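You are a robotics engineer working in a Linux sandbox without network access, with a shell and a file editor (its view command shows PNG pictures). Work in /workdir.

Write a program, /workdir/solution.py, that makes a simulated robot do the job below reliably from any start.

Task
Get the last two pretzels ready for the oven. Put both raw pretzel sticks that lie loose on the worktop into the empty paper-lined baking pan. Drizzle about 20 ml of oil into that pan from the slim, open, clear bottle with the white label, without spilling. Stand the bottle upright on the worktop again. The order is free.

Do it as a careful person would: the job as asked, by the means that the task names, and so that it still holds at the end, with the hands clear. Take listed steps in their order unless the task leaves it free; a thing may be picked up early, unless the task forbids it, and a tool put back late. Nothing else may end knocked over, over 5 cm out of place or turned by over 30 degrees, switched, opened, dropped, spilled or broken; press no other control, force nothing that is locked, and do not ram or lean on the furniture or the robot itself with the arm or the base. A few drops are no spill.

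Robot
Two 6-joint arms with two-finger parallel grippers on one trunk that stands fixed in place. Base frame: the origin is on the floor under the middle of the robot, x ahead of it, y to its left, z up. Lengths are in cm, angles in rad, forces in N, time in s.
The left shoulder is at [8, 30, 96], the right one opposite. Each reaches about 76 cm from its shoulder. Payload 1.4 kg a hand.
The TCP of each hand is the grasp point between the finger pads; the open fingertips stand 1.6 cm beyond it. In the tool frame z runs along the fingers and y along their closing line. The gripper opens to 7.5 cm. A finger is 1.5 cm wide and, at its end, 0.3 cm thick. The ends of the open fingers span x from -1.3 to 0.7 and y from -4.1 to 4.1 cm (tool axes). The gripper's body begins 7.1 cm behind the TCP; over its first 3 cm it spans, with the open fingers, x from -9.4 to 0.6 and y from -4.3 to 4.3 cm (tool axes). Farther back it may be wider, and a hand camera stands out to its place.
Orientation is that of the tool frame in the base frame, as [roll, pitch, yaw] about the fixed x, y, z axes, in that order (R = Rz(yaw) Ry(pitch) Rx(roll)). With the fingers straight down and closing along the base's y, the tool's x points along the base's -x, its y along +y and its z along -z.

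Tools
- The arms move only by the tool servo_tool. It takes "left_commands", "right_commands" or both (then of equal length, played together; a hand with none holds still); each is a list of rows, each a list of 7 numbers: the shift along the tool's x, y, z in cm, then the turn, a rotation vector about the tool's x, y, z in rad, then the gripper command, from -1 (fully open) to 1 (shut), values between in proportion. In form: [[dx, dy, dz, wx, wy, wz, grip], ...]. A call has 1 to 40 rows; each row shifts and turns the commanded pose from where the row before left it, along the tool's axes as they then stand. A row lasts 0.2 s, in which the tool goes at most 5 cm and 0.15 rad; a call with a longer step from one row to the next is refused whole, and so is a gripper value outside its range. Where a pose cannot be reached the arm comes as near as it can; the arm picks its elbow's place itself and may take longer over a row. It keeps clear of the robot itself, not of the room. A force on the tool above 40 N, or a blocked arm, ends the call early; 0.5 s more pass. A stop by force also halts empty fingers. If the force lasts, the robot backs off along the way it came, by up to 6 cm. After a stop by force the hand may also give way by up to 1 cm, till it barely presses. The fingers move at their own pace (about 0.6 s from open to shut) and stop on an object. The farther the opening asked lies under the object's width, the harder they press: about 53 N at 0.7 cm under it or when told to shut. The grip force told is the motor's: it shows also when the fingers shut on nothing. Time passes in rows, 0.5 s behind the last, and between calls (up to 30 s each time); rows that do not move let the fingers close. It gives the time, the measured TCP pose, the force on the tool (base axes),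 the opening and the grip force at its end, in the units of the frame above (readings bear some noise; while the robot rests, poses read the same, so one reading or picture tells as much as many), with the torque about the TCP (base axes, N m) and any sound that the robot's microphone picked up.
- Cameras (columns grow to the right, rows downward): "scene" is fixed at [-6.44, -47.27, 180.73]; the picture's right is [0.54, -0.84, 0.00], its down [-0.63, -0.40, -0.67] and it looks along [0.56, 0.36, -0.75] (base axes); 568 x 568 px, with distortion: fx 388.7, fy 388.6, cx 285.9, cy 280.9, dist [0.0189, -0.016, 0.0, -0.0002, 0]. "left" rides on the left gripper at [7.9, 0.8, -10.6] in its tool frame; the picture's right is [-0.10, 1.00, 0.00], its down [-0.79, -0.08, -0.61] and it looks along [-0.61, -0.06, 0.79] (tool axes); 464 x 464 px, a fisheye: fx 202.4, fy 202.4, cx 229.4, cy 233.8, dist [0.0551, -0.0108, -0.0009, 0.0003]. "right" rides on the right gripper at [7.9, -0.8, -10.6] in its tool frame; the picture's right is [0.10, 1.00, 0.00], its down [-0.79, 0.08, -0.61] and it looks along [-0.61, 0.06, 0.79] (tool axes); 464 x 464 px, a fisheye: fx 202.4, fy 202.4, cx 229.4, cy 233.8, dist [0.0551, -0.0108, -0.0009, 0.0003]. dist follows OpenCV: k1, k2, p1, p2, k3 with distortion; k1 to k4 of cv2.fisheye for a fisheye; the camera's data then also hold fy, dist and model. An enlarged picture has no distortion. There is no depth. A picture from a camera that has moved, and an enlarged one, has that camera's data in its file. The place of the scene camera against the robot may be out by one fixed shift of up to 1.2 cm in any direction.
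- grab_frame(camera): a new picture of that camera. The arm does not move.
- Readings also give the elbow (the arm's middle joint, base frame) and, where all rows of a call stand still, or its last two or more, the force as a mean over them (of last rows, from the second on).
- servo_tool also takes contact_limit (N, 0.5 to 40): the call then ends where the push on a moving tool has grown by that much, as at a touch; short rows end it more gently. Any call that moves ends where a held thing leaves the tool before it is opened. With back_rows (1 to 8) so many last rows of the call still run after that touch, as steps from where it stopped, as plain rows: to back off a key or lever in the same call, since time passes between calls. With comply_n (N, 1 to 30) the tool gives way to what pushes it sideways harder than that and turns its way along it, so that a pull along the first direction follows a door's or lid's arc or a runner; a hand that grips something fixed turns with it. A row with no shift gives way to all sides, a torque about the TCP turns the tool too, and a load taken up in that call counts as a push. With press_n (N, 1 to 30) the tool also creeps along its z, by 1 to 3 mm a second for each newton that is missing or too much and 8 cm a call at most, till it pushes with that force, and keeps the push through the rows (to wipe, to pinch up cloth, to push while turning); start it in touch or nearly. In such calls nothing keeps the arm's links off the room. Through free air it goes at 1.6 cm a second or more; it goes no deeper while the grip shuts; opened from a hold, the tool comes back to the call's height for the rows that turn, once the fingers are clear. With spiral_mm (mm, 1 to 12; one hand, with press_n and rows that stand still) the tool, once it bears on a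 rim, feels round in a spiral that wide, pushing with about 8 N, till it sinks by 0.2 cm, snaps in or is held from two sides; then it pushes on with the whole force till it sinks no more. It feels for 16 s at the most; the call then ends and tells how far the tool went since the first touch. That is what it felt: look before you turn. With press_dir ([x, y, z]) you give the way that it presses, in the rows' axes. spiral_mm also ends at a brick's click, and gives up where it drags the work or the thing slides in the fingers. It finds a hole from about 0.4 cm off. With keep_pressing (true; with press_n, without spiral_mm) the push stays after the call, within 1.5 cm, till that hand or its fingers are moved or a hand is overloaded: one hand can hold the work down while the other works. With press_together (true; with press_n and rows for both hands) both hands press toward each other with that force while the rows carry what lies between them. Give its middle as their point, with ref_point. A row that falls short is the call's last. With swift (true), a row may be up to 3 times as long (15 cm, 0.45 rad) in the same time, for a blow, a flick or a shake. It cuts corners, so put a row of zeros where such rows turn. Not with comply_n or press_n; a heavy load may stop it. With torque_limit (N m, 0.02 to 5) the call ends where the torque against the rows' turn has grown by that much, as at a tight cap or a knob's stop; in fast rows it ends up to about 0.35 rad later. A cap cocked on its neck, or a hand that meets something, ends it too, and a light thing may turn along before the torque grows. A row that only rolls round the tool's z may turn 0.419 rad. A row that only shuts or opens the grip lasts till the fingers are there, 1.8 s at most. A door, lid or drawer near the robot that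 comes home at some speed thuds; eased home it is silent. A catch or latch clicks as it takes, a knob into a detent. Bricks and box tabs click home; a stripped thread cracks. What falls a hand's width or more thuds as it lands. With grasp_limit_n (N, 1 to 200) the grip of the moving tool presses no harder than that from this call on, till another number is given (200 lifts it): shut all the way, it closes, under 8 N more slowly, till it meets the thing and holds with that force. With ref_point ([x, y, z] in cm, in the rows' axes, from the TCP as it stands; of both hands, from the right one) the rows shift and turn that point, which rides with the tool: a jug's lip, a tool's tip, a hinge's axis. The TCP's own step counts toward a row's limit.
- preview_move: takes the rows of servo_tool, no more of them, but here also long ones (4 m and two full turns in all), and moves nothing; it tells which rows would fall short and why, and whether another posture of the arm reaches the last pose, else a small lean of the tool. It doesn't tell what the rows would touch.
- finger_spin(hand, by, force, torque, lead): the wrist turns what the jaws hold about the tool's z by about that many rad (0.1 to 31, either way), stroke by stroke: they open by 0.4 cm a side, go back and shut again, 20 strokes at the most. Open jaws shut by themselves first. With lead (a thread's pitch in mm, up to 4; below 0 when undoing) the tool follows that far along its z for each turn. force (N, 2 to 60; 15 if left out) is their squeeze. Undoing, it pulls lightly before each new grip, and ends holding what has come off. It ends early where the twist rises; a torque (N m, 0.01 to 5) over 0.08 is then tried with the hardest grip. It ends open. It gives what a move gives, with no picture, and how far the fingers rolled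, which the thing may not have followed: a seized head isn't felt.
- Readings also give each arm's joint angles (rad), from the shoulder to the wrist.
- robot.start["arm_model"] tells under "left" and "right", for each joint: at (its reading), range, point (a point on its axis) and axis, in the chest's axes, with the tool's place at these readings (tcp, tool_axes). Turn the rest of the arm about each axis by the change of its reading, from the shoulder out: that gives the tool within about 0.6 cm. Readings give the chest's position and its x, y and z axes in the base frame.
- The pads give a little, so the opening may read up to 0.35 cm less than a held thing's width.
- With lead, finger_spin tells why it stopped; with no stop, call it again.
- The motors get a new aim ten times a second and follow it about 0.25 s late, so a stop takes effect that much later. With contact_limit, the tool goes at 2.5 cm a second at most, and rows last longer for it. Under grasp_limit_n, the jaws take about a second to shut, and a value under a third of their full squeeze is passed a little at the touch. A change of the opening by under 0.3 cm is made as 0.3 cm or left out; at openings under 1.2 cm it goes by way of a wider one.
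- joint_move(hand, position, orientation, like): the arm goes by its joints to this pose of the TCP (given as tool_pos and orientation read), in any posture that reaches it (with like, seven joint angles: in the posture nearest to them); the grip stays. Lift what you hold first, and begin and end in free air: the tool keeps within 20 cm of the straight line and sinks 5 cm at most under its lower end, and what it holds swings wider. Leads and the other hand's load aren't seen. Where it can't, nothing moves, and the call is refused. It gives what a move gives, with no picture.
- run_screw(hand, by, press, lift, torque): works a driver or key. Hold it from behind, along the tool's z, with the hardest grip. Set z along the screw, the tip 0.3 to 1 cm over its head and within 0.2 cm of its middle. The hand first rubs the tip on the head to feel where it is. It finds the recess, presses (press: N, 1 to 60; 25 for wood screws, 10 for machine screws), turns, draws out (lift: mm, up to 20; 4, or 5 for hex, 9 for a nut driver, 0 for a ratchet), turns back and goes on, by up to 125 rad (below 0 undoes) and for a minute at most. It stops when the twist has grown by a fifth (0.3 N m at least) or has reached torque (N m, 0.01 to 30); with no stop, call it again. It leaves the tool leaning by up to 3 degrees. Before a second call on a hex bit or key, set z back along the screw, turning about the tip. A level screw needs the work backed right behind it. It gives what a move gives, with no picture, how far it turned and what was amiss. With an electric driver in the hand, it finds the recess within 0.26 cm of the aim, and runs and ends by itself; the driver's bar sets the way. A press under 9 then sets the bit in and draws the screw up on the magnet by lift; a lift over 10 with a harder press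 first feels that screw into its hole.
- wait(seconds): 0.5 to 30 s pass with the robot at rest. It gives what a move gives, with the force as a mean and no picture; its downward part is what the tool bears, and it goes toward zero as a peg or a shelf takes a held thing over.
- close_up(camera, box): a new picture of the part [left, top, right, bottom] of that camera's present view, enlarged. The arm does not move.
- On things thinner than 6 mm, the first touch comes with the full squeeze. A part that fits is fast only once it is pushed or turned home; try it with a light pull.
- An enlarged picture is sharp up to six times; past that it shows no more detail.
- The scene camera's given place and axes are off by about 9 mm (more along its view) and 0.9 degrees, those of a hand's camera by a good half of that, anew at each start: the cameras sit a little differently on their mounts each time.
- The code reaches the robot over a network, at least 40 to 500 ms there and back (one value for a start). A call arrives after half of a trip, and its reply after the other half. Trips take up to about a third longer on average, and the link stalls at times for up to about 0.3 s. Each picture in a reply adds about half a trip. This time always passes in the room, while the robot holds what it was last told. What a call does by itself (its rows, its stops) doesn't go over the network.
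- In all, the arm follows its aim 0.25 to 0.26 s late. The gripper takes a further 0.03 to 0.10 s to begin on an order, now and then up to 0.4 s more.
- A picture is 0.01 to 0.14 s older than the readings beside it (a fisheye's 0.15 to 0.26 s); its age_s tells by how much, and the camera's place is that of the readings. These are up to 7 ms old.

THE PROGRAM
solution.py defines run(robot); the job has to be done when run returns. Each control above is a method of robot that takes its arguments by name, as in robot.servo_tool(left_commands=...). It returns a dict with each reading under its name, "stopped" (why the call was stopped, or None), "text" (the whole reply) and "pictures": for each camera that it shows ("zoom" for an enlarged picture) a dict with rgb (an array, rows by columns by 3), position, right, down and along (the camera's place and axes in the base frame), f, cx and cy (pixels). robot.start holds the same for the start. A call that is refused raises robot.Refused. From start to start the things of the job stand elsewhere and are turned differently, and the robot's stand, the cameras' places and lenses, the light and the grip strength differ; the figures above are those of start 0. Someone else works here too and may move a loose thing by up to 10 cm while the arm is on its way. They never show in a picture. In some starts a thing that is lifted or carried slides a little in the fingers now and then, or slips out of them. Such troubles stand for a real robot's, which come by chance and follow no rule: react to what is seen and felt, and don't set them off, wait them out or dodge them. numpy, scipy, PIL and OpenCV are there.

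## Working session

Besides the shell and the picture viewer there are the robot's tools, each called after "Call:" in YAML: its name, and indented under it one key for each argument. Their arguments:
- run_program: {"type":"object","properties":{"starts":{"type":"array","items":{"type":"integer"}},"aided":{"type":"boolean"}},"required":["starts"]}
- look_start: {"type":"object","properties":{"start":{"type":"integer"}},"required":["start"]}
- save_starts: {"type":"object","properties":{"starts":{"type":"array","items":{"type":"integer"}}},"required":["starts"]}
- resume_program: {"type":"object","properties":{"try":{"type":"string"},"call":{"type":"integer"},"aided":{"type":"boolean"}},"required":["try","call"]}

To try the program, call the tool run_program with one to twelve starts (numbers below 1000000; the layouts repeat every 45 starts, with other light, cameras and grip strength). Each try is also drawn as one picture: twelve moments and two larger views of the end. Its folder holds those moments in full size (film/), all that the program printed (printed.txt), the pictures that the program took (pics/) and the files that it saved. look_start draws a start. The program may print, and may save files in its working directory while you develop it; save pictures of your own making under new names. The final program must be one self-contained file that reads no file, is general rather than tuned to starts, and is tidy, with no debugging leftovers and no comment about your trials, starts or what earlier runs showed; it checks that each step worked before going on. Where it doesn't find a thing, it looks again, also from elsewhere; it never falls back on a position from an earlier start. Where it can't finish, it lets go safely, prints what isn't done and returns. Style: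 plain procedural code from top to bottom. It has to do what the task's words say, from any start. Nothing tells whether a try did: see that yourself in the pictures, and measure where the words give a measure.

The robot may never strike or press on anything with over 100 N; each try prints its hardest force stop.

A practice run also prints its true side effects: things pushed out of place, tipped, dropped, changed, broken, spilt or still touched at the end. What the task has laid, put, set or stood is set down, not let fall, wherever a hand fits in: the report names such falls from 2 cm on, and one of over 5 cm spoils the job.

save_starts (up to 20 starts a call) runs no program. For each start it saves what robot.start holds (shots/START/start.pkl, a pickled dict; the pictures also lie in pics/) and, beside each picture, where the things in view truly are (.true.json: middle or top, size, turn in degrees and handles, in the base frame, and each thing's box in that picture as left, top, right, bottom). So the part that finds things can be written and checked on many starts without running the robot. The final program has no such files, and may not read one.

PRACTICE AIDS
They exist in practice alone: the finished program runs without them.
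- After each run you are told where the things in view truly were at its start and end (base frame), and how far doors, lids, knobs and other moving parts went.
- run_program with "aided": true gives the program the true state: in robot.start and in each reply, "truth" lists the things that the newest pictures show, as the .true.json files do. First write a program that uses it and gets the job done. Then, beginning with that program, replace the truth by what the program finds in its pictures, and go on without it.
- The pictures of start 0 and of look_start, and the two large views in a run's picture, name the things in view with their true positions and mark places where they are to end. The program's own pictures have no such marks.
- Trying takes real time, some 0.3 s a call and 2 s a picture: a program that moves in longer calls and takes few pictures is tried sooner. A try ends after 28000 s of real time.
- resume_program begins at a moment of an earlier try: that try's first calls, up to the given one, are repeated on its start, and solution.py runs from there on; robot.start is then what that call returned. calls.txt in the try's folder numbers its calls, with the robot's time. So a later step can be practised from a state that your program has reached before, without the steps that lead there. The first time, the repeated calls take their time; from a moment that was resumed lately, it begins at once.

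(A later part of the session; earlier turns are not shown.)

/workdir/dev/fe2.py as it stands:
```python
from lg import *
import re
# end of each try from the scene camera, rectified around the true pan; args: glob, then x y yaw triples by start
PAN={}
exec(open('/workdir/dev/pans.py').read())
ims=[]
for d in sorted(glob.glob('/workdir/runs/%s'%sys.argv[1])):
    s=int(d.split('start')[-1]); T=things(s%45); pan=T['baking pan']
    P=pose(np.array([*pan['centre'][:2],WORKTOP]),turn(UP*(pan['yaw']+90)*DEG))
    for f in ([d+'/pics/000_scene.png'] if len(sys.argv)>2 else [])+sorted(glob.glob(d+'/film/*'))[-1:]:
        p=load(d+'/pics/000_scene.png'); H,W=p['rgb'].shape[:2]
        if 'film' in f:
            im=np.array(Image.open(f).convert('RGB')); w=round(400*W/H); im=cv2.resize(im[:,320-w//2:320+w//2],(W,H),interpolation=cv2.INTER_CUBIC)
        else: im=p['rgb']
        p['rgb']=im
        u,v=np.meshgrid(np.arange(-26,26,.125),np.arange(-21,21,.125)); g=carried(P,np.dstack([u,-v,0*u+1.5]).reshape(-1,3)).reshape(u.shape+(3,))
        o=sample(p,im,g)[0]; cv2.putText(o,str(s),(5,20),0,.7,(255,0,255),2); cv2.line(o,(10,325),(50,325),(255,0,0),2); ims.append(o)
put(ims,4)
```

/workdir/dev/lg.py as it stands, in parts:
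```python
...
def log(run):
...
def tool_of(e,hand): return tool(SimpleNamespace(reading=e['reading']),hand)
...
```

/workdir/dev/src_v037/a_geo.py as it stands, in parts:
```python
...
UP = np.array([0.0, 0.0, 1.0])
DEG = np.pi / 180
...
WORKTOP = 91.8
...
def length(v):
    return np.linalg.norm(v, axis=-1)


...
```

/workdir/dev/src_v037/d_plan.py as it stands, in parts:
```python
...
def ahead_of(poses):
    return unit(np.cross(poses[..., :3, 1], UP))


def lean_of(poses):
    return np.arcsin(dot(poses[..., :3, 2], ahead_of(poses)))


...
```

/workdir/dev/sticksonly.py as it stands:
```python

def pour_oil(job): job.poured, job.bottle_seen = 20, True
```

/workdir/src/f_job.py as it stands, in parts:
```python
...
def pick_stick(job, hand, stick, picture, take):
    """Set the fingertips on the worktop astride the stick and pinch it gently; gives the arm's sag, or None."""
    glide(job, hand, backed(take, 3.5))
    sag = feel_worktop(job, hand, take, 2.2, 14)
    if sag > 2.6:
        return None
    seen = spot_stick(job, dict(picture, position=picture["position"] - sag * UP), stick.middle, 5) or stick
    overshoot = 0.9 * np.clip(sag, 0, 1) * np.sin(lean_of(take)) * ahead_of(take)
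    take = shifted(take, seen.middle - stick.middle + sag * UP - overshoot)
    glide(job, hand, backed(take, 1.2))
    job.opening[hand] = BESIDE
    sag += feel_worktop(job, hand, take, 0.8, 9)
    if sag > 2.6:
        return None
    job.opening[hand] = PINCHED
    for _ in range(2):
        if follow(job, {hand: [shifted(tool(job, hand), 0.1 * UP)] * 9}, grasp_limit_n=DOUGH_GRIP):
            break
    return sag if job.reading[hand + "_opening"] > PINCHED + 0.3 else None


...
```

```bash
cd /workdir; sed -n 1,75p src/a_geo.py; sed -n 1,140p src/d_plan.py
```

```text
"""Lay two raw pretzel sticks in the lined pan, drizzle 20 ml of oil into it, stand the bottle back.

Lengths are in cm, angles in rad, volumes in ml. A pose is a 4 x 4 matrix in the base frame.
"""
from types import SimpleNamespace

import cv2
import numpy as np
from scipy.spatial.transform import Rotation

UP = np.array([0.0, 0.0, 1.0])
DEG = np.pi / 180

# The things of the job
WORKTOP = 91.8
OIL_WANTED = 20.0
PAPER_HALF = np.array([20.0, 13.5])
PAN_FLOOR_HALF = np.array([17.5, 12.0])
PAPER_EDGE = WORKTOP + 2.0
STICK_HALF = 7.8
STICK_MIDDLE = WORKTOP + 1.3
BOTTLE_RADIUS, BOTTLE_HEIGHT = 3.12, 20.7
LABEL_LOW, LABEL_HIGH = 1.87, 10.4
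BORE_AT, BORE = [0.1, 0.62, 12.9, 18.8, 20.7], [2.58, 2.97, 2.97, 1.05, 1.05]

# The arms: swing, shoulder, elbow, wrist pitch, wrist yaw, roll
SIDE = {"left": 1, "right": -1}
UPPER_ARM, FOREARM, WRIST_LINK, ELBOW_OFFSET = 26.4, 25.23, 7.35, 0.24
WRIST_TO_TCP = np.array([4.43, 0.0, 16.78])
JOINT_LOW = np.array([-2.5, -1.536, 0.3, -1.536, -1.536, -2.06])
JOINT_HIGH = np.array([2.5, 2.06, 3.054, 1.536, 1.536, 2.06])
LEAST_BEND, FULL_OPENING = 0.6, 7.5

# The ways of working
VIEWS = np.array([(15, -10), (0, -35), (35, 10), (-15, -55), (55, -20)]) * DEG
HOVER_HEIGHT, CARRY_HEIGHT, STICK_DROP = WORKTOP + 12, WORKTOP + 19.5, 0.8
PINCH_AHEAD, LONG_END, LAY_SCATTER = 1.0, 8.8, 3.0
ASTRIDE, BESIDE, PINCHED, RELEASED = 5.4, 3.4, 0.9, 4.2
DOUGH_GRIP, BOTTLE_GRIP = 2.5, 30
STAND_OFF, BOTTLE_LIFT, LONG_SLIDE = 12.0, 5.5, 4.5
PLUMB_TILTS, GAUGE_TILTS, MOST_TILT = np.array([62, 75]) * DEG, np.array([80, 74, 68, 62]) * DEG, 104 * DEG
PORTION_TIME, TILT_NOISE = 3.0, 0.2 * DEG


# ---------------------------------------------------------------- geometry

def length(v):
    return np.linalg.norm(v, axis=-1)


def unit(v):
    return v / length(v)[..., None]


def dot(a, b):
    return (a * b).sum(-1)


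def along(amount, direction):
    return np.asarray(amount, float)[..., None] * direction


def heading(angle):
    return np.stack([np.cos(angle), np.sin(angle), np.zeros_like(angle)], -1)


def bearing(v):
    return np.arctan2(v[..., 1], v[..., 0])


def wrapped(angle, period=2 * np.pi):
    return (angle + period / 2) % period - period / 2


def combinations(*ranges):
# ---------------------------------------------------------------- planning

def pinch(place, angle, lean, cant):
    """The tool astride a stick, fingertips on the worktop: leaning along the stick, canted across it."""
    axes = turn(along(cant, heading(angle))) @ pointing(angle, np.pi / 2 - lean)
    tips = np.array([[x, y, 1.6] for x in (-0.8, 0.7) for y in (-2.0, 2.0)])
    height = WORKTOP - (axes[..., 2, :] @ tips.T).min(-1)
    middle = place * [1, 1, 0] + PINCH_AHEAD * heading(angle) + STICK_MIDDLE * UP
    return pose(middle + along((height - STICK_MIDDLE) / axes[..., 2, 2], axes[..., 2]), axes)


def ahead_of(poses):
    return unit(np.cross(poses[..., :3, 1], UP))


def lean_of(poses):
    return np.arcsin(dot(poses[..., :3, 2], ahead_of(poses)))


def laying(low, share=0.0):
    """The tool's arc down to this pose, about the stick's longer end, which lands first and mustn't shove the paper.

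    The tool starts tipped back, so that the shorter end lands late and flat and doesn't jam.
    """
    flat, rest = 9 * DEG, 63 * DEG * (1 - share)
    arc = along(np.cos(flat + rest) - np.cos(flat), ahead_of(low)) + along(np.sin(flat + rest) - np.sin(flat), UP)
    tipped = turn(along(0.4 * rest, np.cross(ahead_of(low), UP)))
    return pose(low[..., :3, 3] + LONG_END * arc, tipped @ low[..., :3, :3])


def stick_points(middle, angle):
    return middle[..., None, :] + along(np.linspace(-STICK_HALF, STICK_HALF, 7), heading(angle)[..., None, :])


def rim_gap(pan, points):
    return (PAN_FLOOR_HALF - np.abs(in_pan_axes(pan, points))).min(-1)


def stick_gap(points, sticks):
    gaps = np.full(points.shape[:-1], 30.0)
    for stick in sticks:
        gaps = np.minimum(gaps, length((points[..., None, :] - stick.points)[..., :2]).min(-1))
    return gaps


def strain(hand, poses):
    """A cost for canted fingers and for a nearly straight elbow, with which the arm is least exact."""
    return (poses[..., 2, 1] / 0.25) ** 2 + 3 * np.maximum(0, 0.9 - joints(hand, poses)[..., 2])


def backed(poses, height):
    """The tool lifted within the plane midway between its fingers."""
    up = UP - poses[2, 1] * poses[:3, 1]
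    return shifted(poses, height * up / up[2])


def raised(hand, low, pan, bottle, height=HOVER_HEIGHT):
    """The pose lifted to the height, the fingers swung outward as little as the arm needs."""
    hinge = np.cross(heading(bearing(low[:3, 3] - arm_base(hand))), UP)
    options = pose(np.append(low[:2, 3], height), turn(along(np.arange(0, 55, 3) * DEG, hinge)) @ low[:3, :3])
    bend = np.minimum(joints(hand, options)[:, 2], LEAST_BEND + 0.12)
    return options[np.where(fits(hand, options, pan, bottle), bend, 0).argmax()]


def workable(hand, low, pan, bottle):
    """Whether the arm reaches these poses and can lift the tool straight off them."""
    return fits(hand, low, pan, bottle) & fits(hand, shifted(low, 4 * UP), slack=0.07)


def pinches(hand, stick, pan, bottle):
    """The poses in which the hand can take the stick."""
    flip, lean, cant = combinations([0, np.pi], np.arange(-24, 49, 6) * DEG, np.arange(-36, 37, 3) * DEG)
    poses = pinch(stick.middle, stick.angle + flip, lean, cant)
    return poses[workable(hand, poses, pan, bottle)]


def berths(pan, laid):
    """Places for a stick in the pan, with a cost for lying askew, near the rim or near laid sticks."""
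    u, v, yaw = combinations(np.arange(-12, 12.1, 1.5), np.arange(-7.5, 7.6, 1.5), np.arange(0, 180, 15) * DEG)
    middle, angle = carried(pan, np.column_stack([u, v, 0 * u])), yaw + bearing(pan[:3, 0])
    points = stick_points(middle, angle)
    rim, gap = rim_gap(pan, points).min(-1), stick_gap(points, laid).min(-1)
    cost = 0.6 * np.maximum(0, 4.5 - rim) ** 2 + crowding(gap) + 0.3 * np.abs(np.sin(2 * yaw))
    room = (rim > 1.5) & (stick_gap(middle, laid) > 4)
    return middle[room], angle[room], cost[room]


def crowding(gap):
    return 0.5 * np.maximum(0, 8 - gap) ** 2


def transfers(hand, takes, places, pan, bottle):
    """For each place in the pan: the least cost, and the poses for taking a stick and laying it there."""
    middle, angle, cost = places
    flip, dip = combinations([0, np.pi], np.arange(86, 35, -5) * DEG)
    angle = angle[:, None] + flip
    fingers = pointing(bearing(middle - arm_base(hand))[:, None], dip)[..., 2]
    lean = np.arcsin(dot(fingers, heading(angle)))
    cant = np.arctan2(dot(fingers, heading(angle + np.pi / 2)), -fingers[..., 2])
    lays = pinch(middle[:, None], angle, lean, cant)
    good = workable(hand, shifted(lays, STICK_DROP * UP), pan, bottle) & (np.abs(cant) < 38 * DEG)
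    good &= fits(hand, laying(lays), pan, bottle, 0.07)
    if not good.any() or not len(takes):
        return np.full(len(middle), np.inf), lays[:, 0], lays[:, 0]
    slant = np.abs(lean[good][:, None] - lean_of(takes))
    twist = np.abs(joints(hand, lays[good])[:, None, 5] - joints(hand, takes)[:, 5])
    pairs = strain(hand, takes) + 0.6 * strain(hand, lays[good])[:, None] + (slant / (13 * DEG)) ** 2 + 0.6 * twist
    total, take = np.full(good.shape, np.inf), np.zeros(good.shape, int)
    total[good], take[good] = pairs.min(1), pairs.argmin(1)
    best = np.arange(len(middle)), total.argmin(1)
    return cost + total[best], takes[take[best]], lays[best]


def plan_sticks(loose, laid, pan, bottle):
    """The hand for the first loose stick, and the place to keep free for the second; or None."""
    places = berths(pan, laid)
    costs = [np.array([transfers(hand, pinches(hand, stick, pan, bottle), places, pan, bottle)[0] for hand in SIDE])
             for stick in loose]
    if not np.isfinite(costs[0]).any():
        return None
    first, kept = costs[0].min(0).argmin(), []
    if len(loose) > 1 and np.isfinite(costs[1]).any():
        points = stick_points(*places[:2])
        gaps = np.array([length(points[:, :, None] - each).min((1, 2)) for each in points])
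        total = costs[0].min(0)[:, None] + costs[1].min(0) + crowding(gaps - LAY_SCATTER)
        first, second = np.unravel_index(total.argmin(), total.shape)
        kept = [SimpleNamespace(points=points[second])]
    return list(SIDE)[costs[0][:, first].argmin()], kept


def plan_transfer(hand, takes, others, pan, bottle):
    """The best of these poses for taking a stick, and the pose for laying it down; or None."""
    cost, take, lay = transfers(hand, takes, berths(pan, others), pan, bottle)
    return (take[cost.argmin()], lay[cost.argmin()]) if np.isfinite(cost).any() else None


def side_grasp(foot, azimuth, dip):
    """The tool around the label, so high that its camera sees the band of oil from just above."""
    return pose(foot + along(3.9 + 7.9 * np.cos(dip) - 10.6 * np.sin(dip), UP), pointing(azimuth, dip))
```

```bash
cd /workdir; sed -i 's/overshoot = 0.9 \* np.clip/overshoot = 0.5 * np.clip/' src/f_job.py; sed -i 's/ASTRIDE, BESIDE, PINCHED, RELEASED = 5.4, 3.4, 0.9, 4.2/ASTRIDE, BESIDE, PINCHED, RELEASED = 5.4, 3.4, 0.7, 4.2/' src/a_geo.py; grep -n PINCHED src/*.py; ./mk.sh dev/sticksonly.py
```

```text
src/a_geo.py:38:ASTRIDE, BESIDE, PINCHED, RELEASED = 5.4, 3.4, 0.7, 4.2
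src/f_job.py:196:    job.opening[hand] = PINCHED
src/f_job.py:200:    return sag if job.reading[hand + "_opening"] > PINCHED + 0.3 else None
src/f_job.py:247:    if job.reading[hand + "_opening"] < PINCHED + 0.1:
1655 solution.py
```

Call:
run_program:
  starts: [108,120,180,77,231,164,321,153]
  aided: true

```text
start 108: the program ran to its end; ended at 125 s after 70 calls; force stops 0; side effects: none; picture: runs/039_start108/film.png
truly, at the start (base frame, cm): pretzel stick middle [49.2, 5.9, 92.8]; baking pan middle [61.0, -23.0, 92.7], turned -90.0 degrees; pretzel stick middle [58.7, 3.7, 92.9]; oil bottle middle [45.9, -48.6, 102.1], turned 176.0 degrees; parchment sheet middle [61.6, -22.4, 92.7], its own corners [[41.3, -9.1, 94.0], [41.5, -35.8, 93.9], [81.7, -35.9, 94.0], [81.7, -9.1, 94.6]], 99% lying open; gap cover strip middle [65.1, 20.2, 91.2], turned -90.0 degrees; cutlery drawer middle [62.5, -52.2, 77.0], slid to 0.0 (shut 0.0, open 40.0); utensil drawer middle [62.4, -4.4, 77.0], slid to 0.0 (shut 0.0, open 40.0); oven door middle [39.9, 59.6, 57.2], turned to -0.0 degrees (shut 0.0, open 88.0); oil bottle cap middle [57.0, -65.0, 92.5], turned -90.0 degrees
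truly, at the end (base frame, cm): pretzel stick middle [59.9, -19.1, 93.3]; baking pan middle [61.0, -23.0, 92.7], turned -90.0 degrees; pretzel stick middle [57.1, -29.9, 93.5]; oil bottle middle [45.9, -48.6, 102.1], turned 176.0 degrees; worktop top [74.0, -74.0, 91.8], turned -90.0 degrees; parchment sheet middle [57.8, -23.1, 92.8], its own corners [[37.4, -10.1, 95.2], [37.9, -36.9, 94.8], [78.4, -36.1, 92.7], [78.0, -9.7, 93.4]], 100% lying open
truly, parts that move: cutlery drawer slides from 0 (shut) to 400 (open) mm: 0 at the start, 0 to 0 on the way, 0 at the end; utensil drawer slides from 0 (shut) to 400 (open) mm: 0 at the start, 0 to 0 on the way, 0 at the end; oven door turns from 0 (shut) to 88 (open) degrees: -0 at the start, -0 to -0 on the way, -0 at the end; corn starch box flap turns from 0 (shut) to 170 (open) degrees: 100 at the start, 100 to 100 on the way, 100 at the end; baking soda box flap turns from 0 (shut) to 170 (open) degrees: 84 at the start, 84 to 84 on the way, 84 at the end; right front burner knob turns from 0 (shut) to 290 (open) degrees: 0 at the start, 0 to 0 on the way, 0 at the end
Sticks laid in the pan: 2. Oil poured: 20.0 ml.
real 302 s

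start 120: the program ran to its end; ended at 118 s after 72 calls; force stops 0; side effects: none; picture: runs/039_start120/film.png
truly, at the start (base frame, cm): pretzel stick middle [49.2, 5.9, 92.8]; baking pan middle [55.5, -24.9, 92.7], turned 90.0 degrees; pretzel stick middle [58.7, 3.7, 92.9]; oil bottle middle [47.6, -49.6, 102.1], turned -139.0 degrees; worktop top [74.0, -74.0, 91.8], turned -90.0 degrees; gap cover strip middle [65.1, 20.2, 91.2], turned -90.0 degrees; parchment sheet middle [54.9, -25.5, 92.7], its own corners [[75.2, -38.8, 93.9], [75.0, -12.1, 93.9], [34.9, -12.0, 94.0], [34.7, -38.7, 94.6]], 99% lying open; oil bottle cap middle [57.0, -65.0, 92.5], turned -90.0 degrees
truly, at the end (base frame, cm): pretzel stick middle [55.7, -33.0, 93.3]; baking pan middle [55.5, -24.9, 92.7], turned 90.0 degrees; pretzel stick middle [50.1, -20.6, 93.5]; oil bottle middle [47.6, -49.6, 102.1], turned -139.0 degrees; worktop top [74.0, -74.0, 91.8], turned -90.0 degrees; parchment sheet middle [52.6, -24.8, 93.2], its own corners [[70.7, -40.1, 95.0], [74.2, -13.8, 92.8], [37.2, -9.8, 99.9], [31.1, -35.5, 95.7]], 95% lying open; hood light switch middle [58.6, 39.1, 151.4], turned to 10.0 degrees (shut -10.0, open 10.0)
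truly, parts that move: utensil drawer slides from 0 (shut) to 400 (open) mm: 0 at the start, 0 to 0 on the way, 0 at the end; baking soda box flap turns from 0 (shut) to 170 (open) degrees: 84 at the start, 84 to 84 on the way, 84 at the end; right front burner knob turns from 0 (shut) to 290 (open) degrees: 0 at the start, 0 to 0 on the way, 0 at the end; corn starch box flap turns from 0 (shut) to 170 (open) degrees: 100 at the start, 100 to 100 on the way, 100 at the end; cutlery drawer slides from 0 (shut) to 400 (open) mm: 0 at the start, 0 to 0 on the way, 0 at the end; hood light switch turns from -10 (shut) to 10 (open) degrees: 10 at the start, 10 to 10 on the way, 10 at the end
Sticks laid in the pan: 2. Oil poured: 20.0 ml.
real 275 s

start 180: the program ran to its end; ended at 135 s after 68 calls; force stops 0; side effects: none; picture: runs/039_start180/film.png
truly, at the start (base frame, cm): pretzel stick middle [49.2, 5.9, 92.8]; baking pan middle [58.0, -24.7, 92.7], turned 0.0 degrees; pretzel stick middle [58.7, 3.7, 92.9]; oil bottle middle [56.6, -57.0, 102.1], turned 109.0 degrees; parchment sheet middle [57.4, -24.1, 92.7], its own corners [[44.1, -44.4, 94.0], [70.9, -44.1, 93.9], [70.8, -4.0, 94.0], [44.0, -4.0, 94.6]], 99% lying open; gap cover strip middle [65.1, 20.2, 91.2], turned -90.0 degrees; cutlery drawer middle [62.5, -52.2, 77.0], slid to 0.0 (shut 0.0, open 40.0); utensil drawer middle [62.4, -4.4, 77.0], slid to 0.0 (shut 0.0, open 40.0); oil bottle cap middle [57.0, -65.0, 92.5], turned -90.0 degrees; oven door middle [39.9, 59.6, 57.2], turned to -0.0 degrees (shut 0.0, open 88.0)
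truly, at the end (base frame, cm): pretzel stick middle [56.9, -19.7, 93.3]; baking pan middle [58.0, -24.7, 92.7], turned 0.0 degrees; pretzel stick middle [59.0, -33.2, 93.5]; oil bottle middle [56.6, -57.0, 102.1], turned 109.0 degrees; worktop top [74.0, -74.0, 91.8], turned -90.0 degrees; parchment sheet middle [54.6, -24.3, 93.1], its own corners [[43.8, -45.5, 95.2], [70.3, -42.9, 92.4], [65.7, -3.2, 94.8], [39.0, -5.8, 95.6]], 97% lying open
truly, parts that move: cutlery drawer slides from 0 (shut) to 400 (open) mm: 0 at the start, 0 to 0 on the way, 0 at the end; utensil drawer slides from 0 (shut) to 400 (open) mm: 0 at the start, 0 to 0 on the way, 0 at the end; oven door turns from 0 (shut) to 88 (open) degrees: -0 at the start, -0 to -0 on the way, -0 at the end; corn starch box flap turns from 0 (shut) to 170 (open) degrees: 100 at the start, 100 to 100 on the way, 100 at the end; baking soda box flap turns from 0 (shut) to 170 (open) degrees: 84 at the start, 84 to 84 on the way, 84 at the end; right front burner knob turns from 0 (shut) to 290 (open) degrees: 0 at the start, 0 to 0 on the way, 0 at the end
Sticks laid in the pan: 2. Oil poured: 20.0 ml.
real 301 s

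start 77: the program ran to its end; ended at 116 s after 70 calls; force stops 0; side effects: none; picture: runs/039_start77/film.png
truly, at the start (base frame, cm): pretzel stick middle [44.2, 10.9, 92.8]; baking pan middle [51.6, -16.9, 92.7], turned 99.0 degrees; pretzel stick middle [53.7, 8.7, 92.9]; oil bottle middle [53.0, -49.4, 102.1], turned 126.0 degrees; worktop top [69.0, -69.0, 91.8], turned -90.0 degrees; gap cover strip middle [60.1, 25.2, 91.2], turned -90.0 degrees; parchment sheet middle [51.1, -17.6, 92.7], its own corners [[73.3, -27.4, 94.0], [68.7, -1.1, 93.9], [29.1, -7.6, 94.0], [33.4, -34.0, 94.6]], 100% lying open; cutlery drawer middle [57.5, -47.2, 77.0], slid to 0.0 (shut 0.0, open 40.0)
truly, at the end (base frame, cm): pretzel stick middle [52.4, -13.0, 93.4]; baking pan middle [51.6, -16.9, 92.7], turned 99.0 degrees; pretzel stick middle [55.8, -26.8, 93.6]; oil bottle middle [53.0, -49.4, 102.1], turned 126.0 degrees; worktop top [69.0, -69.0, 91.8], turned -90.0 degrees; parchment sheet middle [51.7, -17.3, 93.0], its own corners [[73.1, -27.2, 96.9], [69.2, -0.8, 94.3], [29.8, -7.2, 94.1], [34.0, -33.6, 95.7]], 99% lying open; gap cover strip middle [60.1, 25.2, 91.2], turned -90.0 degrees; hood light switch middle [53.6, 44.1, 151.4], turned to 10.0 degrees (shut -10.0, open 10.0)
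truly, parts that move: cutlery drawer slides from 0 (shut) to 400 (open) mm: 0 at the start, 0 to 0 on the way, 0 at the end; hood light switch turns from -10 (shut) to 10 (open) degrees: 10 at the start, 10 to 10 on the way, 10 at the end; utensil drawer slides from 0 (shut) to 400 (open) mm: 0 at the start, 0 to 0 on the way, 0 at the end; corn starch box flap turns from 0 (shut) to 170 (open) degrees: 100 at the start, 100 to 100 on the way, 100 at the end; baking soda box flap turns from 0 (shut) to 170 (open) degrees: 84 at the start, 84 to 84 on the way, 84 at the end
Sticks laid in the pan: 2. Oil poured: 20.0 ml.
real 268 s

start 231: the program ran to its end; ended at 111 s after 66 calls; force stops 0; side effects: none; picture: runs/039_start231/film.png
truly, at the start (base frame, cm): pretzel stick middle [49.2, 15.9, 92.8]; baking pan middle [61.0, -13.0, 92.7], turned -90.0 degrees; pretzel stick middle [58.7, 13.7, 92.9]; oil bottle middle [44.9, -33.0, 102.1], turned -19.0 degrees; worktop top [74.0, -64.0, 91.8], turned -90.0 degrees; parchment sheet middle [61.6, -12.4, 92.7], its own corners [[41.3, 0.9, 94.0], [41.5, -25.8, 93.9], [81.7, -25.9, 94.0], [81.7, 0.9, 94.6]], 99% lying open; gap cover strip middle [65.1, 30.2, 91.2], turned -90.0 degrees; cutlery drawer middle [62.5, -42.2, 77.0], slid to 0.0 (shut 0.0, open 40.0); oil bottle cap middle [57.0, -55.0, 92.5], turned -90.0 degrees; utensil drawer middle [62.4, 5.6, 77.0], slid to 0.0 (shut 0.0, open 40.0)
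truly, at the end (base frame, cm): pretzel stick middle [59.6, -18.9, 93.5]; baking pan middle [61.0, -13.0, 92.7], turned -90.0 degrees; pretzel stick middle [57.7, -2.1, 93.5]; oil bottle middle [44.9, -33.0, 102.1], turned -19.0 degrees; worktop top [74.0, -64.0, 91.8], turned -90.0 degrees
truly, parts that move: cutlery drawer slides from 0 (shut) to 400 (open) mm: 0 at the start, 0 to 0 on the way, 0 at the end; utensil drawer slides from 0 (shut) to 400 (open) mm: 0 at the start, 0 to 0 on the way, 0 at the end; corn starch box flap turns from 0 (shut) to 170 (open) degrees: 100 at the start, 100 to 100 on the way, 100 at the end; baking soda box flap turns from 0 (shut) to 170 (open) degrees: 84 at the start, 84 to 84 on the way, 84 at the end
Sticks laid in the pan: 2. Oil poured: 20.0 ml.
real 281 s

start 164: the program ran to its end; ended at 131 s after 69 calls; force stops 0; side effects: none; picture: runs/039_start164/film.png
truly, at the start (base frame, cm): pretzel stick middle [49.2, 15.9, 92.8]; baking pan middle [61.0, -13.0, 92.7], turned -90.0 degrees; pretzel stick middle [58.7, 13.7, 92.9]; oil bottle middle [49.2, -35.0, 102.1], turned -23.0 degrees; worktop top [74.0, -64.0, 91.8], turned -90.0 degrees; gap cover strip middle [65.1, 30.2, 91.2], turned -90.0 degrees; parchment sheet middle [61.6, -12.4, 92.7], its own corners [[41.3, 0.9, 94.0], [41.5, -25.8, 93.9], [81.7, -25.9, 94.0], [81.7, 0.9, 94.6]], 99% lying open; cutlery drawer middle [62.5, -42.2, 77.0], slid to 0.0 (shut 0.0, open 40.0); oil bottle cap middle [57.0, -55.0, 92.5], turned -90.0 degrees; utensil drawer middle [62.4, 5.6, 77.0], slid to 0.0 (shut 0.0, open 40.0)
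truly, at the end (base frame, cm): pretzel stick middle [62.8, -17.8, 93.6]; baking pan middle [61.0, -13.0, 92.7], turned -90.0 degrees; pretzel stick middle [46.5, -15.2, 93.8]; oil bottle middle [49.2, -35.0, 102.1], turned -23.0 degrees; worktop top [74.0, -64.0, 91.8], turned -90.0 degrees
truly, parts that move: cutlery drawer slides from 0 (shut) to 400 (open) mm: 0 at the start, 0 to 0 on the way, 0 at the end; utensil drawer slides from 0 (shut) to 400 (open) mm: 0 at the start, 0 to 0 on the way, 0 at the end; corn starch box flap turns from 0 (shut) to 170 (open) degrees: 100 at the start, 100 to 100 on the way, 100 at the end; baking soda box flap turns from 0 (shut) to 170 (open) degrees: 84 at the start, 84 to 84 on the way, 84 at the end; right front burner knob turns from 0 (shut) to 290 (open) degrees: 0 at the start, 0 to 0 on the way, 0 at the end
Sticks laid in the pan: 2. Oil poured: 20.0 ml.
real 334 s

start 321: the program ran to its end; ended at 125 s after 67 calls; force stops 0; side effects: none; picture: runs/039_start321/film.png
truly, at the start (base frame, cm): pretzel stick middle [49.2, 15.9, 92.8]; baking pan middle [61.0, -13.0, 92.7], turned -90.0 degrees; pretzel stick middle [58.7, 13.7, 92.9]; oil bottle middle [44.9, -33.0, 102.1], turned -19.0 degrees; worktop top [74.0, -64.0, 91.8], turned -90.0 degrees; parchment sheet middle [61.6, -12.4, 92.7], its own corners [[41.3, 0.9, 94.0], [41.5, -25.8, 93.9], [81.7, -25.9, 94.0], [81.7, 0.9, 94.6]], 99% lying open; gap cover strip middle [65.1, 30.2, 91.2], turned -90.0 degrees; cutlery drawer middle [62.5, -42.2, 77.0], slid to 0.0 (shut 0.0, open 40.0); utensil drawer middle [62.4, 5.6, 77.0], slid to 0.0 (shut 0.0, open 40.0); oil bottle cap middle [57.0, -55.0, 92.5], turned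 -90.0 degrees
truly, at the end (base frame, cm): pretzel stick middle [59.5, -18.5, 93.6]; baking pan middle [61.0, -13.0, 92.7], turned -90.0 degrees; pretzel stick middle [57.5, -5.8, 93.4]; oil bottle middle [44.9, -33.0, 102.1], turned -19.0 degrees; worktop top [74.0, -64.0, 91.8], turned -90.0 degrees
truly, parts that move: cutlery drawer slides from 0 (shut) to 400 (open) mm: 0 at the start, 0 to 0 on the way, 0 at the end; utensil drawer slides from 0 (shut) to 400 (open) mm: 0 at the start, 0 to 0 on the way, 0 at the end; corn starch box flap turns from 0 (shut) to 170 (open) degrees: 100 at the start, 100 to 100 on the way, 100 at the end; baking soda box flap turns from 0 (shut) to 170 (open) degrees: 84 at the start, 84 to 84 on the way, 84 at the end
Sticks laid in the pan: 2. Oil poured: 20.0 ml.
real 281 s

start 153: the program ran to its end; ended at 117 s after 71 calls; force stops 0; side effects: none; picture: runs/039_start153/film.png
truly, at the start (base frame, cm): pretzel stick middle [49.2, 5.9, 92.8]; baking pan middle [61.0, -23.0, 92.7], turned -90.0 degrees; pretzel stick middle [58.7, 3.7, 92.9]; oil bottle middle [45.9, -48.6, 102.1], turned 176.0 degrees; parchment sheet middle [61.6, -22.4, 92.7], its own corners [[41.3, -9.1, 94.0], [41.5, -35.8, 93.9], [81.7, -35.9, 94.0], [81.7, -9.1, 94.6]], 99% lying open; gap cover strip middle [65.1, 20.2, 91.2], turned -90.0 degrees; cutlery drawer middle [62.5, -52.2, 77.0], slid to 0.0 (shut 0.0, open 40.0); utensil drawer middle [62.4, -4.4, 77.0], slid to 0.0 (shut 0.0, open 40.0); oil bottle cap middle [57.0, -65.0, 92.5], turned -90.0 degrees; oven door middle [39.9, 59.6, 57.2], turned to -0.0 degrees (shut 0.0, open 88.0)
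truly, at the end (base frame, cm): pretzel stick middle [57.1, -17.4, 93.3]; baking pan middle [61.0, -23.0, 92.7], turned -90.0 degrees; pretzel stick middle [56.7, -32.5, 93.7]; oil bottle middle [45.9, -48.6, 102.1], turned 176.0 degrees; worktop top [74.0, -74.0, 91.8], turned -90.0 degrees; parchment sheet middle [59.6, -20.6, 93.1], its own corners [[39.1, -7.7, 95.0], [40.0, -34.5, 94.7], [80.0, -33.5, 93.8], [79.3, -6.8, 95.5]], 98% lying open
truly, parts that move: cutlery drawer slides from 0 (shut) to 400 (open) mm: 0 at the start, 0 to 0 on the way, 0 at the end; utensil drawer slides from 0 (shut) to 400 (open) mm: 0 at the start, 0 to 0 on the way, 0 at the end; oven door turns from 0 (shut) to 88 (open) degrees: -0 at the start, -0 to -0 on the way, -0 at the end; corn starch box flap turns from 0 (shut) to 170 (open) degrees: 100 at the start, 100 to 100 on the way, 100 at the end; baking soda box flap turns from 0 (shut) to 170 (open) degrees: 84 at the start, 84 to 84 on the way, 84 at the end; right front burner knob turns from 0 (shut) to 290 (open) degrees: 0 at the start, 0 to 0 on the way, 0 at the end
Sticks laid in the pan: 2. Oil poured: 20.0 ml.
real 281 s
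```

```bash
cd /workdir/dev; python3 mv.py '039*'; cat > pk.py <<'E'
from lg import *
for run in sorted(d.split('/')[-2] for d in glob.glob('/workdir/runs/%s/log.pkl'%sys.argv[1])):
  L=log(run); out=[]
  for e in L:
    if e['f']!='order': continue
    by=[b for b in e['by'] if b not in('follow','persist')][-2:]
    if not (by[-1] in('pick_stick','ferry','put_down') or by==['put_down','glide']): continue
    r=e['r']; k=e['k']
    hand='left' if 'left_commands' in k else 'right'
    T=tool_of(e,hand)
    st=[np.array(t['centre'])-[0,0,WORKTOP] for t in r.get('truth',[]) if t['name']=='pretzel stick']
    st=min(st,key=lambda s:length(s[:2]-T[:2,3])) if st else None
    out.append('%s%.2f/z%.1f%s'%('| ' if by[-1]=='pick_stick' else '',r.get(hand+'_opening'),st[2] if st is not None else -9,'!' if r.get('stopped') else ''))
  print(run,' '.join(out))
E
python3 pk.py '039*'; python3 pk.py '038*'; python3 pk.py '037*'; python3 fe2.py '039*'
```

```text
039_start108 {'bakin': [0.0, 0.0, 0.0], 'parch': [-3.8, -0.7, 0.1]}
039_start120 {'bakin': [0.0, 0.0, 0.0], 'parch': [-2.3, 0.8, 0.5]}
039_start153 {'bakin': [0.0, 0.0, 0.0], 'parch': [-2.0, 1.7, 0.3]}
039_start164 {'bakin': [0.0, 0.0, 0.0], 'parch': [0.1, 2.5, 0.4]}
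039_start180 {'bakin': [0.0, 0.0, 0.0], 'parch': [-2.8, -0.2, 0.4]}
039_start231 {'bakin': [0.0, 0.0, 0.0], 'parch': [2.8, 4.5, 0.8]}
039_start321 {'bakin': [0.0, 0.0, 0.0], 'parch': [-0.2, 1.9, 0.3]}
039_start77 {'bakin': [0.0, 0.0, 0.0], 'parch': [0.6, 0.3, 0.3]}
039_start108 | 2.39/z1.0 1.30/z12.9 1.30/z7.1 1.27/z1.5 | 1.83/z1.1 1.21/z13.7 1.21/z6.1 1.21/z1.9
039_start120 | 2.20/z1.1 1.26/z12.4 1.25/z6.0 1.25/z1.8 | 2.39/z1.0 1.66/z13.3 1.66/z7.3 1.66/z1.6
039_start153 | 2.41/z1.0 1.65/z14.1 1.29/z7.3 1.29/z1.6 | 2.10/z1.1 1.06/z12.4 1.04/z6.5 0.76/z3.2! 0.73/z2.2
039_start164 | 1.90/z1.0 1.19/z14.2 1.16/z7.0 1.16/z2.2 | 2.07/z1.1 1.36/z15.1 1.33/z7.5 1.33/z2.9
039_start180 | 2.21/z1.0 1.45/z13.3 1.45/z7.0 1.13/z1.6 | 2.16/z1.1 1.43/z13.8 1.43/z6.3 1.43/z2.0
039_start231 | 1.88/z1.0 1.12/z14.8 1.12/z6.3 1.14/z2.2 | 1.96/z1.1 1.54/z12.4 1.52/z6.7 1.52/z2.5
039_start321 | 2.28/z1.0 1.53/z15.1 1.19/z7.0 1.19/z2.3 | 2.44/z1.1 1.54/z11.7 1.23/z15.0 1.20/z7.9 1.20/z2.1
039_start77 | 2.14/z1.0 1.39/z15.9 1.39/z8.2 1.39/z1.9 | 2.24/z1.1 1.19/z15.8 1.16/z7.1 1.19/z2.0
038_start108 | 2.39/z1.0 1.30/z13.2 1.30/z7.2 1.30/z1.6 | 1.89/z1.1 1.08/z13.2 0.93/z1.9! 0.93/z1.8 0.93/z1.7
038_start120 | 2.27/z1.1 1.19/z13.3 1.18/z6.2 1.18/z1.9 | 2.41/z1.0 1.32/z14.0 1.30/z7.7 1.30/z1.7
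038_start141 | 2.03/z1.0 1.29/z15.5 1.29/z7.2 1.25/z2.2 | 2.11/z1.1 1.33/z12.4 1.33/z15.3 0.97/z7.8 0.94/z2.1
038_start164 | 2.07/z1.0 1.33/z13.9 0.99/z6.5 0.92/z2.3 | 2.11/z1.1 1.36/z15.0 1.33/z7.9 1.33/z2.8
038_start180 | 2.39/z1.0 1.64/z14.2 1.30/z6.5 1.30/z2.0 | 1.83/z1.1 1.07/z13.4 1.07/z5.9 1.07/z2.3
038_start231 | 1.92/z1.0 1.18/z15.1 1.16/z7.0 1.16/z2.2 | 2.07/z1.1 1.48/z12.4 1.48/z6.6 1.48/z2.5
038_start254 | 2.07/z1.0 1.32/z14.1 1.32/z6.7 1.32/z2.3 | 2.19/z1.1 1.44/z15.5 1.44/z9.1 1.44/z2.4
038_start321 | 2.08/z1.0 1.33/z15.0 1.33/z6.8 1.33/z2.3 | 2.29/z1.1 1.41/z12.3 1.40/z14.5 1.40/z6.5 1.40/z2.5
038_start77 | 2.41/z1.0 1.63/z16.2 1.33/z8.3 1.29/z1.8 | 2.18/z1.1 1.05/z14.9 1.05/z6.7 1.05/z2.4 1.05/z1.8
038_start81 | 2.48/z1.0 1.52/z16.3 1.50/z8.0 1.50/z2.5 | 2.10/z1.1 1.36/z16.0 1.32/z8.0 1.32/z2.3
038_start83 | 2.57/z1.0 1.83/z16.2 1.83/z7.0 1.52/z2.0 | 2.18/z1.1 1.40/z15.5 0.62/z7.1 0.94/z2.1
038_start86 | 2.40/z1.0 1.66/z16.5 1.64/z7.5 1.64/z2.3 | 2.42/z1.1 1.32/z15.6 1.30/z8.5 1.30/z2.6
037_start108 | 2.39/z1.0 1.64/z12.6 1.64/z6.8 1.64/z1.6 | 2.05/z1.1 1.43/z13.6 1.08/z6.0! 1.08/z5.9 1.08/z1.7
037_start120 | 2.50/z1.1 1.52/z11.1 1.51/z6.0 1.20/z1.7 | 2.50/z1.0 1.39/z13.8 1.39/z7.4 1.39/z1.5
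037_start141 | 2.18/z1.0 1.44/z15.7 1.44/z7.2 1.13/z2.4 | 2.07/z1.1 1.36/z12.8 1.33/z6.7 1.33/z2.5
037_start164 | 2.11/z1.1 1.39/z14.3 1.36/z7.8 1.36/z2.9 | 2.07/z1.0 1.36/z13.7 1.33/z8.2 1.26/z3.0! 1.02/z2.1
037_start180 | 2.37/z1.0 1.64/z13.2 1.30/z6.8 1.28/z1.6 | 1.89/z1.1 1.49/z13.6 1.18/z6.2 1.15/z2.2
037_start231 | 2.30/z1.1 1.54/z11.5 1.54/z15.0 1.23/z7.3 1.22/z2.3 | 2.07/z1.0 1.46/z15.4 1.12/z6.7 1.10/z2.4
037_start254 | 2.10/z1.1 1.38/z14.5 1.38/z17.7 1.35/z9.2 1.35/z2.2 | 2.19/z1.0 1.44/z14.2 0.93/z5.9! 0.93/z5.8 0.93/z2.3
037_start321 | 2.17/z1.0 1.43/z15.3 0.54/z6.7 0.97/z2.2 | 2.17/z1.1 1.44/z12.6 1.43/z6.6 1.43/z2.5
037_start77 | 2.14/z1.0 1.39/z16.4 1.39/z8.0 1.39/z1.8 | 1.94/z1.1 1.19/z15.7 1.19/z7.1 1.19/z2.1
037_start81 | 2.46/z1.0 1.52/z16.0 1.50/z8.4 1.50/z2.5 | 2.44/z1.1 1.40/z15.6 1.32/z7.6 1.32/z2.5
037_start83 | 2.42/z1.0 1.68/z16.0 1.64/z6.9 1.64/z2.1 | 2.18/z1.1 1.44/z15.0 1.01/z6.9! 1.01/z6.6 1.01/z1.9
037_start86 | 2.36/z1.0 1.64/z16.7 1.64/z7.4 1.64/z2.5 | 2.10/z1.1 1.32/z16.1 1.32/z7.8 0.94/z5.4! 0.92/z2.0
```

View /tmp/m.png

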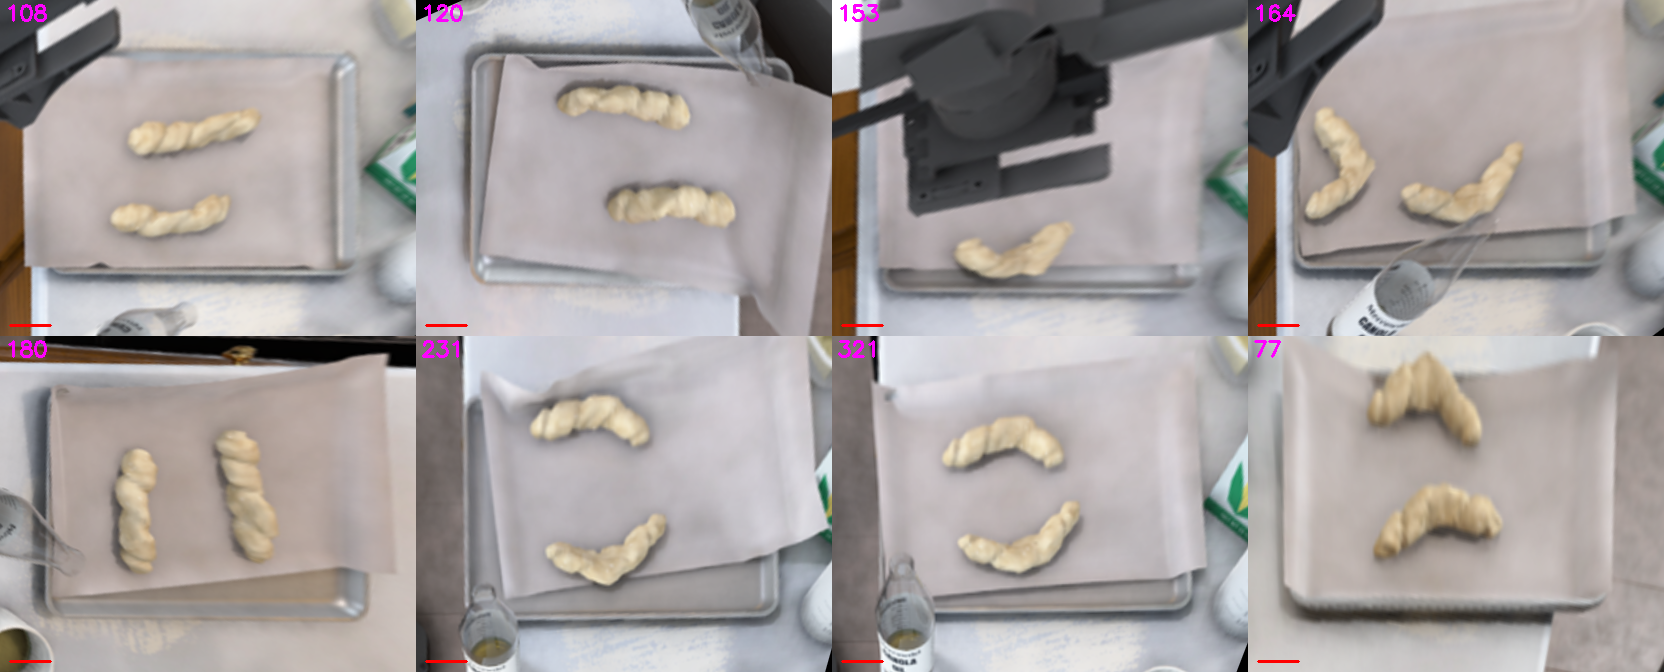

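```bash
cd /workdir/dev; python3 mv.py '039*' v | cut -c1-120; python3 mv.py '038*' v | cut -c1-120
```

```text
039_start108 {'bakin': [0.0, 0.0, 0.0], 'parch': [-3.8, -0.7, 0.1]}
   26 parch ['move_stick', 'put_down'] [-3.8 -0.7  0.1] z4
039_start120 {'bakin': [0.0, 0.0, 0.0], 'parch': [-2.3, 0.8, 0.5]}
   27 parch ['move_stick', 'put_down'] [-1.4  0.7 -0.1] z5
   60 parch ['move_stick', 'put_down'] [-0.9  0.1  0.6] z4
039_start153 {'bakin': [0.0, 0.0, 0.0], 'parch': [-2.0, 1.7, 0.3]}
   26 parch ['move_stick', 'put_down'] [-2.6 -0.9  0.2] z4
   59 parch ['put_down', 'glide'] [0.6 2.6 0.1] z5
039_start164 {'bakin': [0.0, 0.0, 0.0], 'parch': [0.1, 2.5, 0.4]}
   27 parch ['move_stick', 'put_down'] [0.1 2.5 0.4] z5
039_start180 {'bakin': [0.0, 0.0, 0.0], 'parch': [-2.8, -0.2, 0.4]}
   26 parch ['move_stick', 'put_down'] [-2.8 -0.2  0.4] z4
039_start231 {'bakin': [0.0, 0.0, 0.0], 'parch': [2.8, 4.5, 0.8]}
   24 parch ['move_stick', 'put_down'] [2.8 4.5 0.8] z4
039_start321 {'bakin': [0.0, 0.0, 0.0], 'parch': [-0.2, 1.9, 0.3]}
   24 parch ['move_stick', 'put_down'] [-0.2  1.9  0.3] z4
039_start77 {'bakin': [0.0, 0.0, 0.0], 'parch': [0.6, 0.3, 0.3]}
   61 parch ['put_down', 'release_stick'] [0.6 0.3 0.3] z9
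038_start108 {'bakin': [0.0, 0.0, 0.0], 'parch': [-3.2, -0.5, 0.5]}
   26 parch ['move_stick', 'put_down'] [-3.2 -0.5  0.5] z4
038_start120 {'bakin': [0.0, 0.0, 0.0], 'parch': [-0.2, 0.8, 0.3]}
   26 parch ['move_stick', 'put_down'] [1.2 0.4 0.1] z5
   59 parch ['move_stick', 'put_down'] [-1.4  0.4  0.2] z4
038_start141 {'bakin': [0.0, 0.0, 0.0], 'parch': [-0.3, 1.7, 0.2]}
   24 parch ['move_stick', 'put_down'] [-0.3  1.7  0.2] z4
038_start164 {'bakin': [0.0, 0.0, 0.0], 'parch': [0.2, 2.6, 0.4]}
   27 parch ['move_stick', 'put_down'] [0.2 2.6 0.4] z5
038_start180 {'bakin': [0.0, 0.0, 0.0], 'parch': [0.4, 1.6, 0.1]}
   26 parch ['move_stick', 'put_down'] [0.  0.7 0. ] z5
   58 parch ['move_stick', 'put_down'] [0.4 0.9 0.1] z6
038_start231 {'bakin': [0.0, 0.0, 0.0], 'parch': [0.6, 2.9, 0.4]}
   24 parch ['move_stick', 'put_down'] [0.6 2.9 0.4] z4
038_start254 {'bakin': [0.0, 0.0, 0.0], 'parch': [-0.3, 1.9, 0.2]}
   26 parch ['move_stick', 'put_down'] [-0.3  1.9  0.2] z5
038_start321 {'bakin': [0.0, 0.0, 0.0], 'parch': [-0.4, 1.8, 0.2]}
   24 parch ['move_stick', 'put_down'] [-0.4  1.8  0.2] z4
038_start77 {'bakin': [0.0, 0.0, 0.0], 'parch': [0.0, 0.0, 0.0]}
   
038_start81 {'bakin': [0.0, 0.0, 0.0], 'parch': [-0.4, -1.8, 0.2]}
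   26 parch ['move_stick', 'put_down'] [-0.4 -1.8  0.2] z4
038_start83 {'bakin': [0.0, 0.0, 0.0], 'parch': [-1.4, -1.0, 0.1]}
   24 parch ['move_stick', 'put_down'] [-1.4 -1.   0.1] z4
038_start86 {'bakin': [0.0, 0.0, 0.0], 'parch': [-1.2, -0.1, 0.0]}
   24 parch ['move_stick', 'put_down'] [-1.2 -0.1  0. ] z4
```

```bash
cd /workdir/dev; cat > sh2.py <<'E'
from lg import *
rows=[]
for run in sorted(d.split('/')[-2] for pat in sys.argv[1:] for d in glob.glob('/workdir/runs/%s/log.pkl'%pat)):
  L=log(run); paper=None; before=None; nth=0; rel=None
  for e in L:
    if e['f'] not in('order','start'): continue
    by=[b for b in e.get('by',[]) if b not in('follow','persist')]
    r=e['r']
    for t in r.get('truth',[]):
        if t['name']=='parchment sheet': paper=np.array(t['centre'])
    if e['f']!='order' or not by: continue
    k=e['k']; hand='left' if 'left_commands' in k else 'right'
    if by[-1]=='ferry':
        before=paper; T=tool_of(e,hand)
        st=[np.array(t['centre']) for t in r.get('truth',[]) if t['name']=='pretzel stick']
        st=min(st,key=lambda s:length(s[:2]-T[:2,3])); a=ahead_of(T); s=np.cross(UP,a); d=st-T[:3,3]; rel=(d@a,d@s,d[2])
    if by[-2:]==['release_stick','set_opening'] and 'put_down' in by and before is not None:
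        T=tool_of(e,hand); a=ahead_of(T); s=np.cross(UP,a); d=paper-before; nth+=1
        if nth==1: rows.append((run,hand[0],lean_of(T)/DEG,T[:3,2]@s,d@a,d@s,*rel))
        before=None
for r in sorted(rows,key=lambda r:r[3]): print('%-13s %s lean %3.0f side %5.2f | shove ahead %5.1f side %5.1f | stick rel %4.1f %4.1f %4.1f'%r)
E
python3 sh2.py '037*' '038*' '039*'
```

```text
037_start231  l lean  36 side -0.43 | shove ahead  -0.8 side  -0.3 | stick rel  1.2 -0.4 -4.5
037_start254  l lean  42 side -0.27 | shove ahead   0.2 side   0.1 | stick rel  0.7 -1.4 -1.8
039_start164  r lean  42 side -0.04 | shove ahead   0.8 side   2.4 | stick rel  1.0  0.8 -3.0
038_start164  r lean  43 side -0.04 | shove ahead   1.0 side   2.4 | stick rel  0.4  0.7 -3.1
037_start321  r lean  37 side -0.04 | shove ahead   0.5 side   2.7 | stick rel  0.5  1.2 -2.1
038_start141  r lean  36 side -0.04 | shove ahead   0.2 side   1.8 | stick rel  0.8  1.2 -1.8
039_start321  r lean  37 side -0.04 | shove ahead   0.4 side   1.9 | stick rel  0.8  1.1 -1.9
038_start77   r lean  36 side -0.04 | shove ahead   0.6 side  -0.1 | stick rel  0.7  0.8 -1.7
039_start231  r lean  38 side -0.04 | shove ahead   3.9 side   3.6 | stick rel  1.0  0.8 -2.6
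037_start141  r lean  37 side -0.03 | shove ahead   0.3 side   1.8 | stick rel  0.9  1.2 -1.9
038_start231  r lean  38 side -0.03 | shove ahead   1.4 side   2.7 | stick rel  1.2  1.0 -2.2
038_start180  r lean  36 side -0.03 | shove ahead   0.2 side   0.7 | stick rel  1.0  0.4 -3.8
039_start77   r lean  36 side -0.03 | shove ahead   0.7 side   0.0 | stick rel  0.7  1.0 -1.7
039_start180  r lean  35 side -0.03 | shove ahead  -2.8 side   0.5 | stick rel  0.9  0.1 -4.8
037_start77   r lean  36 side -0.03 | shove ahead   0.3 side  -0.0 | stick rel  0.7  0.5 -1.6
038_start321  r lean  37 side -0.03 | shove ahead   0.2 side   1.8 | stick rel  0.5  1.3 -2.3
038_start254  r lean  42 side -0.03 | shove ahead   0.2 side   1.9 | stick rel  0.8  0.8 -3.0
038_start120  r lean  42 side -0.03 | shove ahead   1.2 side   0.0 | stick rel  1.0  0.4 -4.3
037_start180  r lean  35 side -0.03 | shove ahead  -2.8 side   0.5 | stick rel  0.5  0.2 -4.9
038_start108  r lean  40 side -0.03 | shove ahead  -3.2 side   0.3 | stick rel  1.3  0.1 -4.8
039_start153  r lean  40 side -0.03 | shove ahead  -2.7 side  -0.2 | stick rel  0.9 -0.0 -4.3
037_start108  r lean  40 side -0.03 | shove ahead  -3.1 side   0.1 | stick rel  0.2 -0.0 -5.4
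039_start108  r lean  40 side -0.02 | shove ahead  -3.9 side   0.3 | stick rel  1.1 -0.1 -5.3
039_start120  r lean  41 side -0.02 | shove ahead  -1.2 side   1.0 | stick rel  0.3  0.3 -5.2
037_start120  r lean  41 side -0.02 | shove ahead  -3.1 side  -0.2 | stick rel  0.2  0.0 -6.4
038_start83   l lean  14 side  0.15 | shove ahead   0.9 side  -1.6 | stick rel  0.8 -0.7 -2.2
037_start83   l lean  14 side  0.16 | shove ahead   0.2 side  -1.5 | stick rel  0.7 -0.5 -2.3
038_start86   l lean  15 side  0.25 | shove ahead  -0.0 side  -1.6 | stick rel  1.3 -0.5 -1.8
037_start86   l lean  15 side  0.26 | shove ahead  -0.1 side  -0.5 | stick rel  1.4 -0.5 -1.7
038_start81   l lean  40 side  0.32 | shove ahead   1.6 side  -0.9 | stick rel  0.7 -0.5 -1.7
037_start81   l lean  40 side  0.32 | shove ahead   0.2 side  -0.7 | stick rel  0.7 -0.6 -1.6
037_start164  l lean  40 side  0.35 | shove ahead   2.3 side   0.8 | stick rel  1.5 -0.9 -2.5
```

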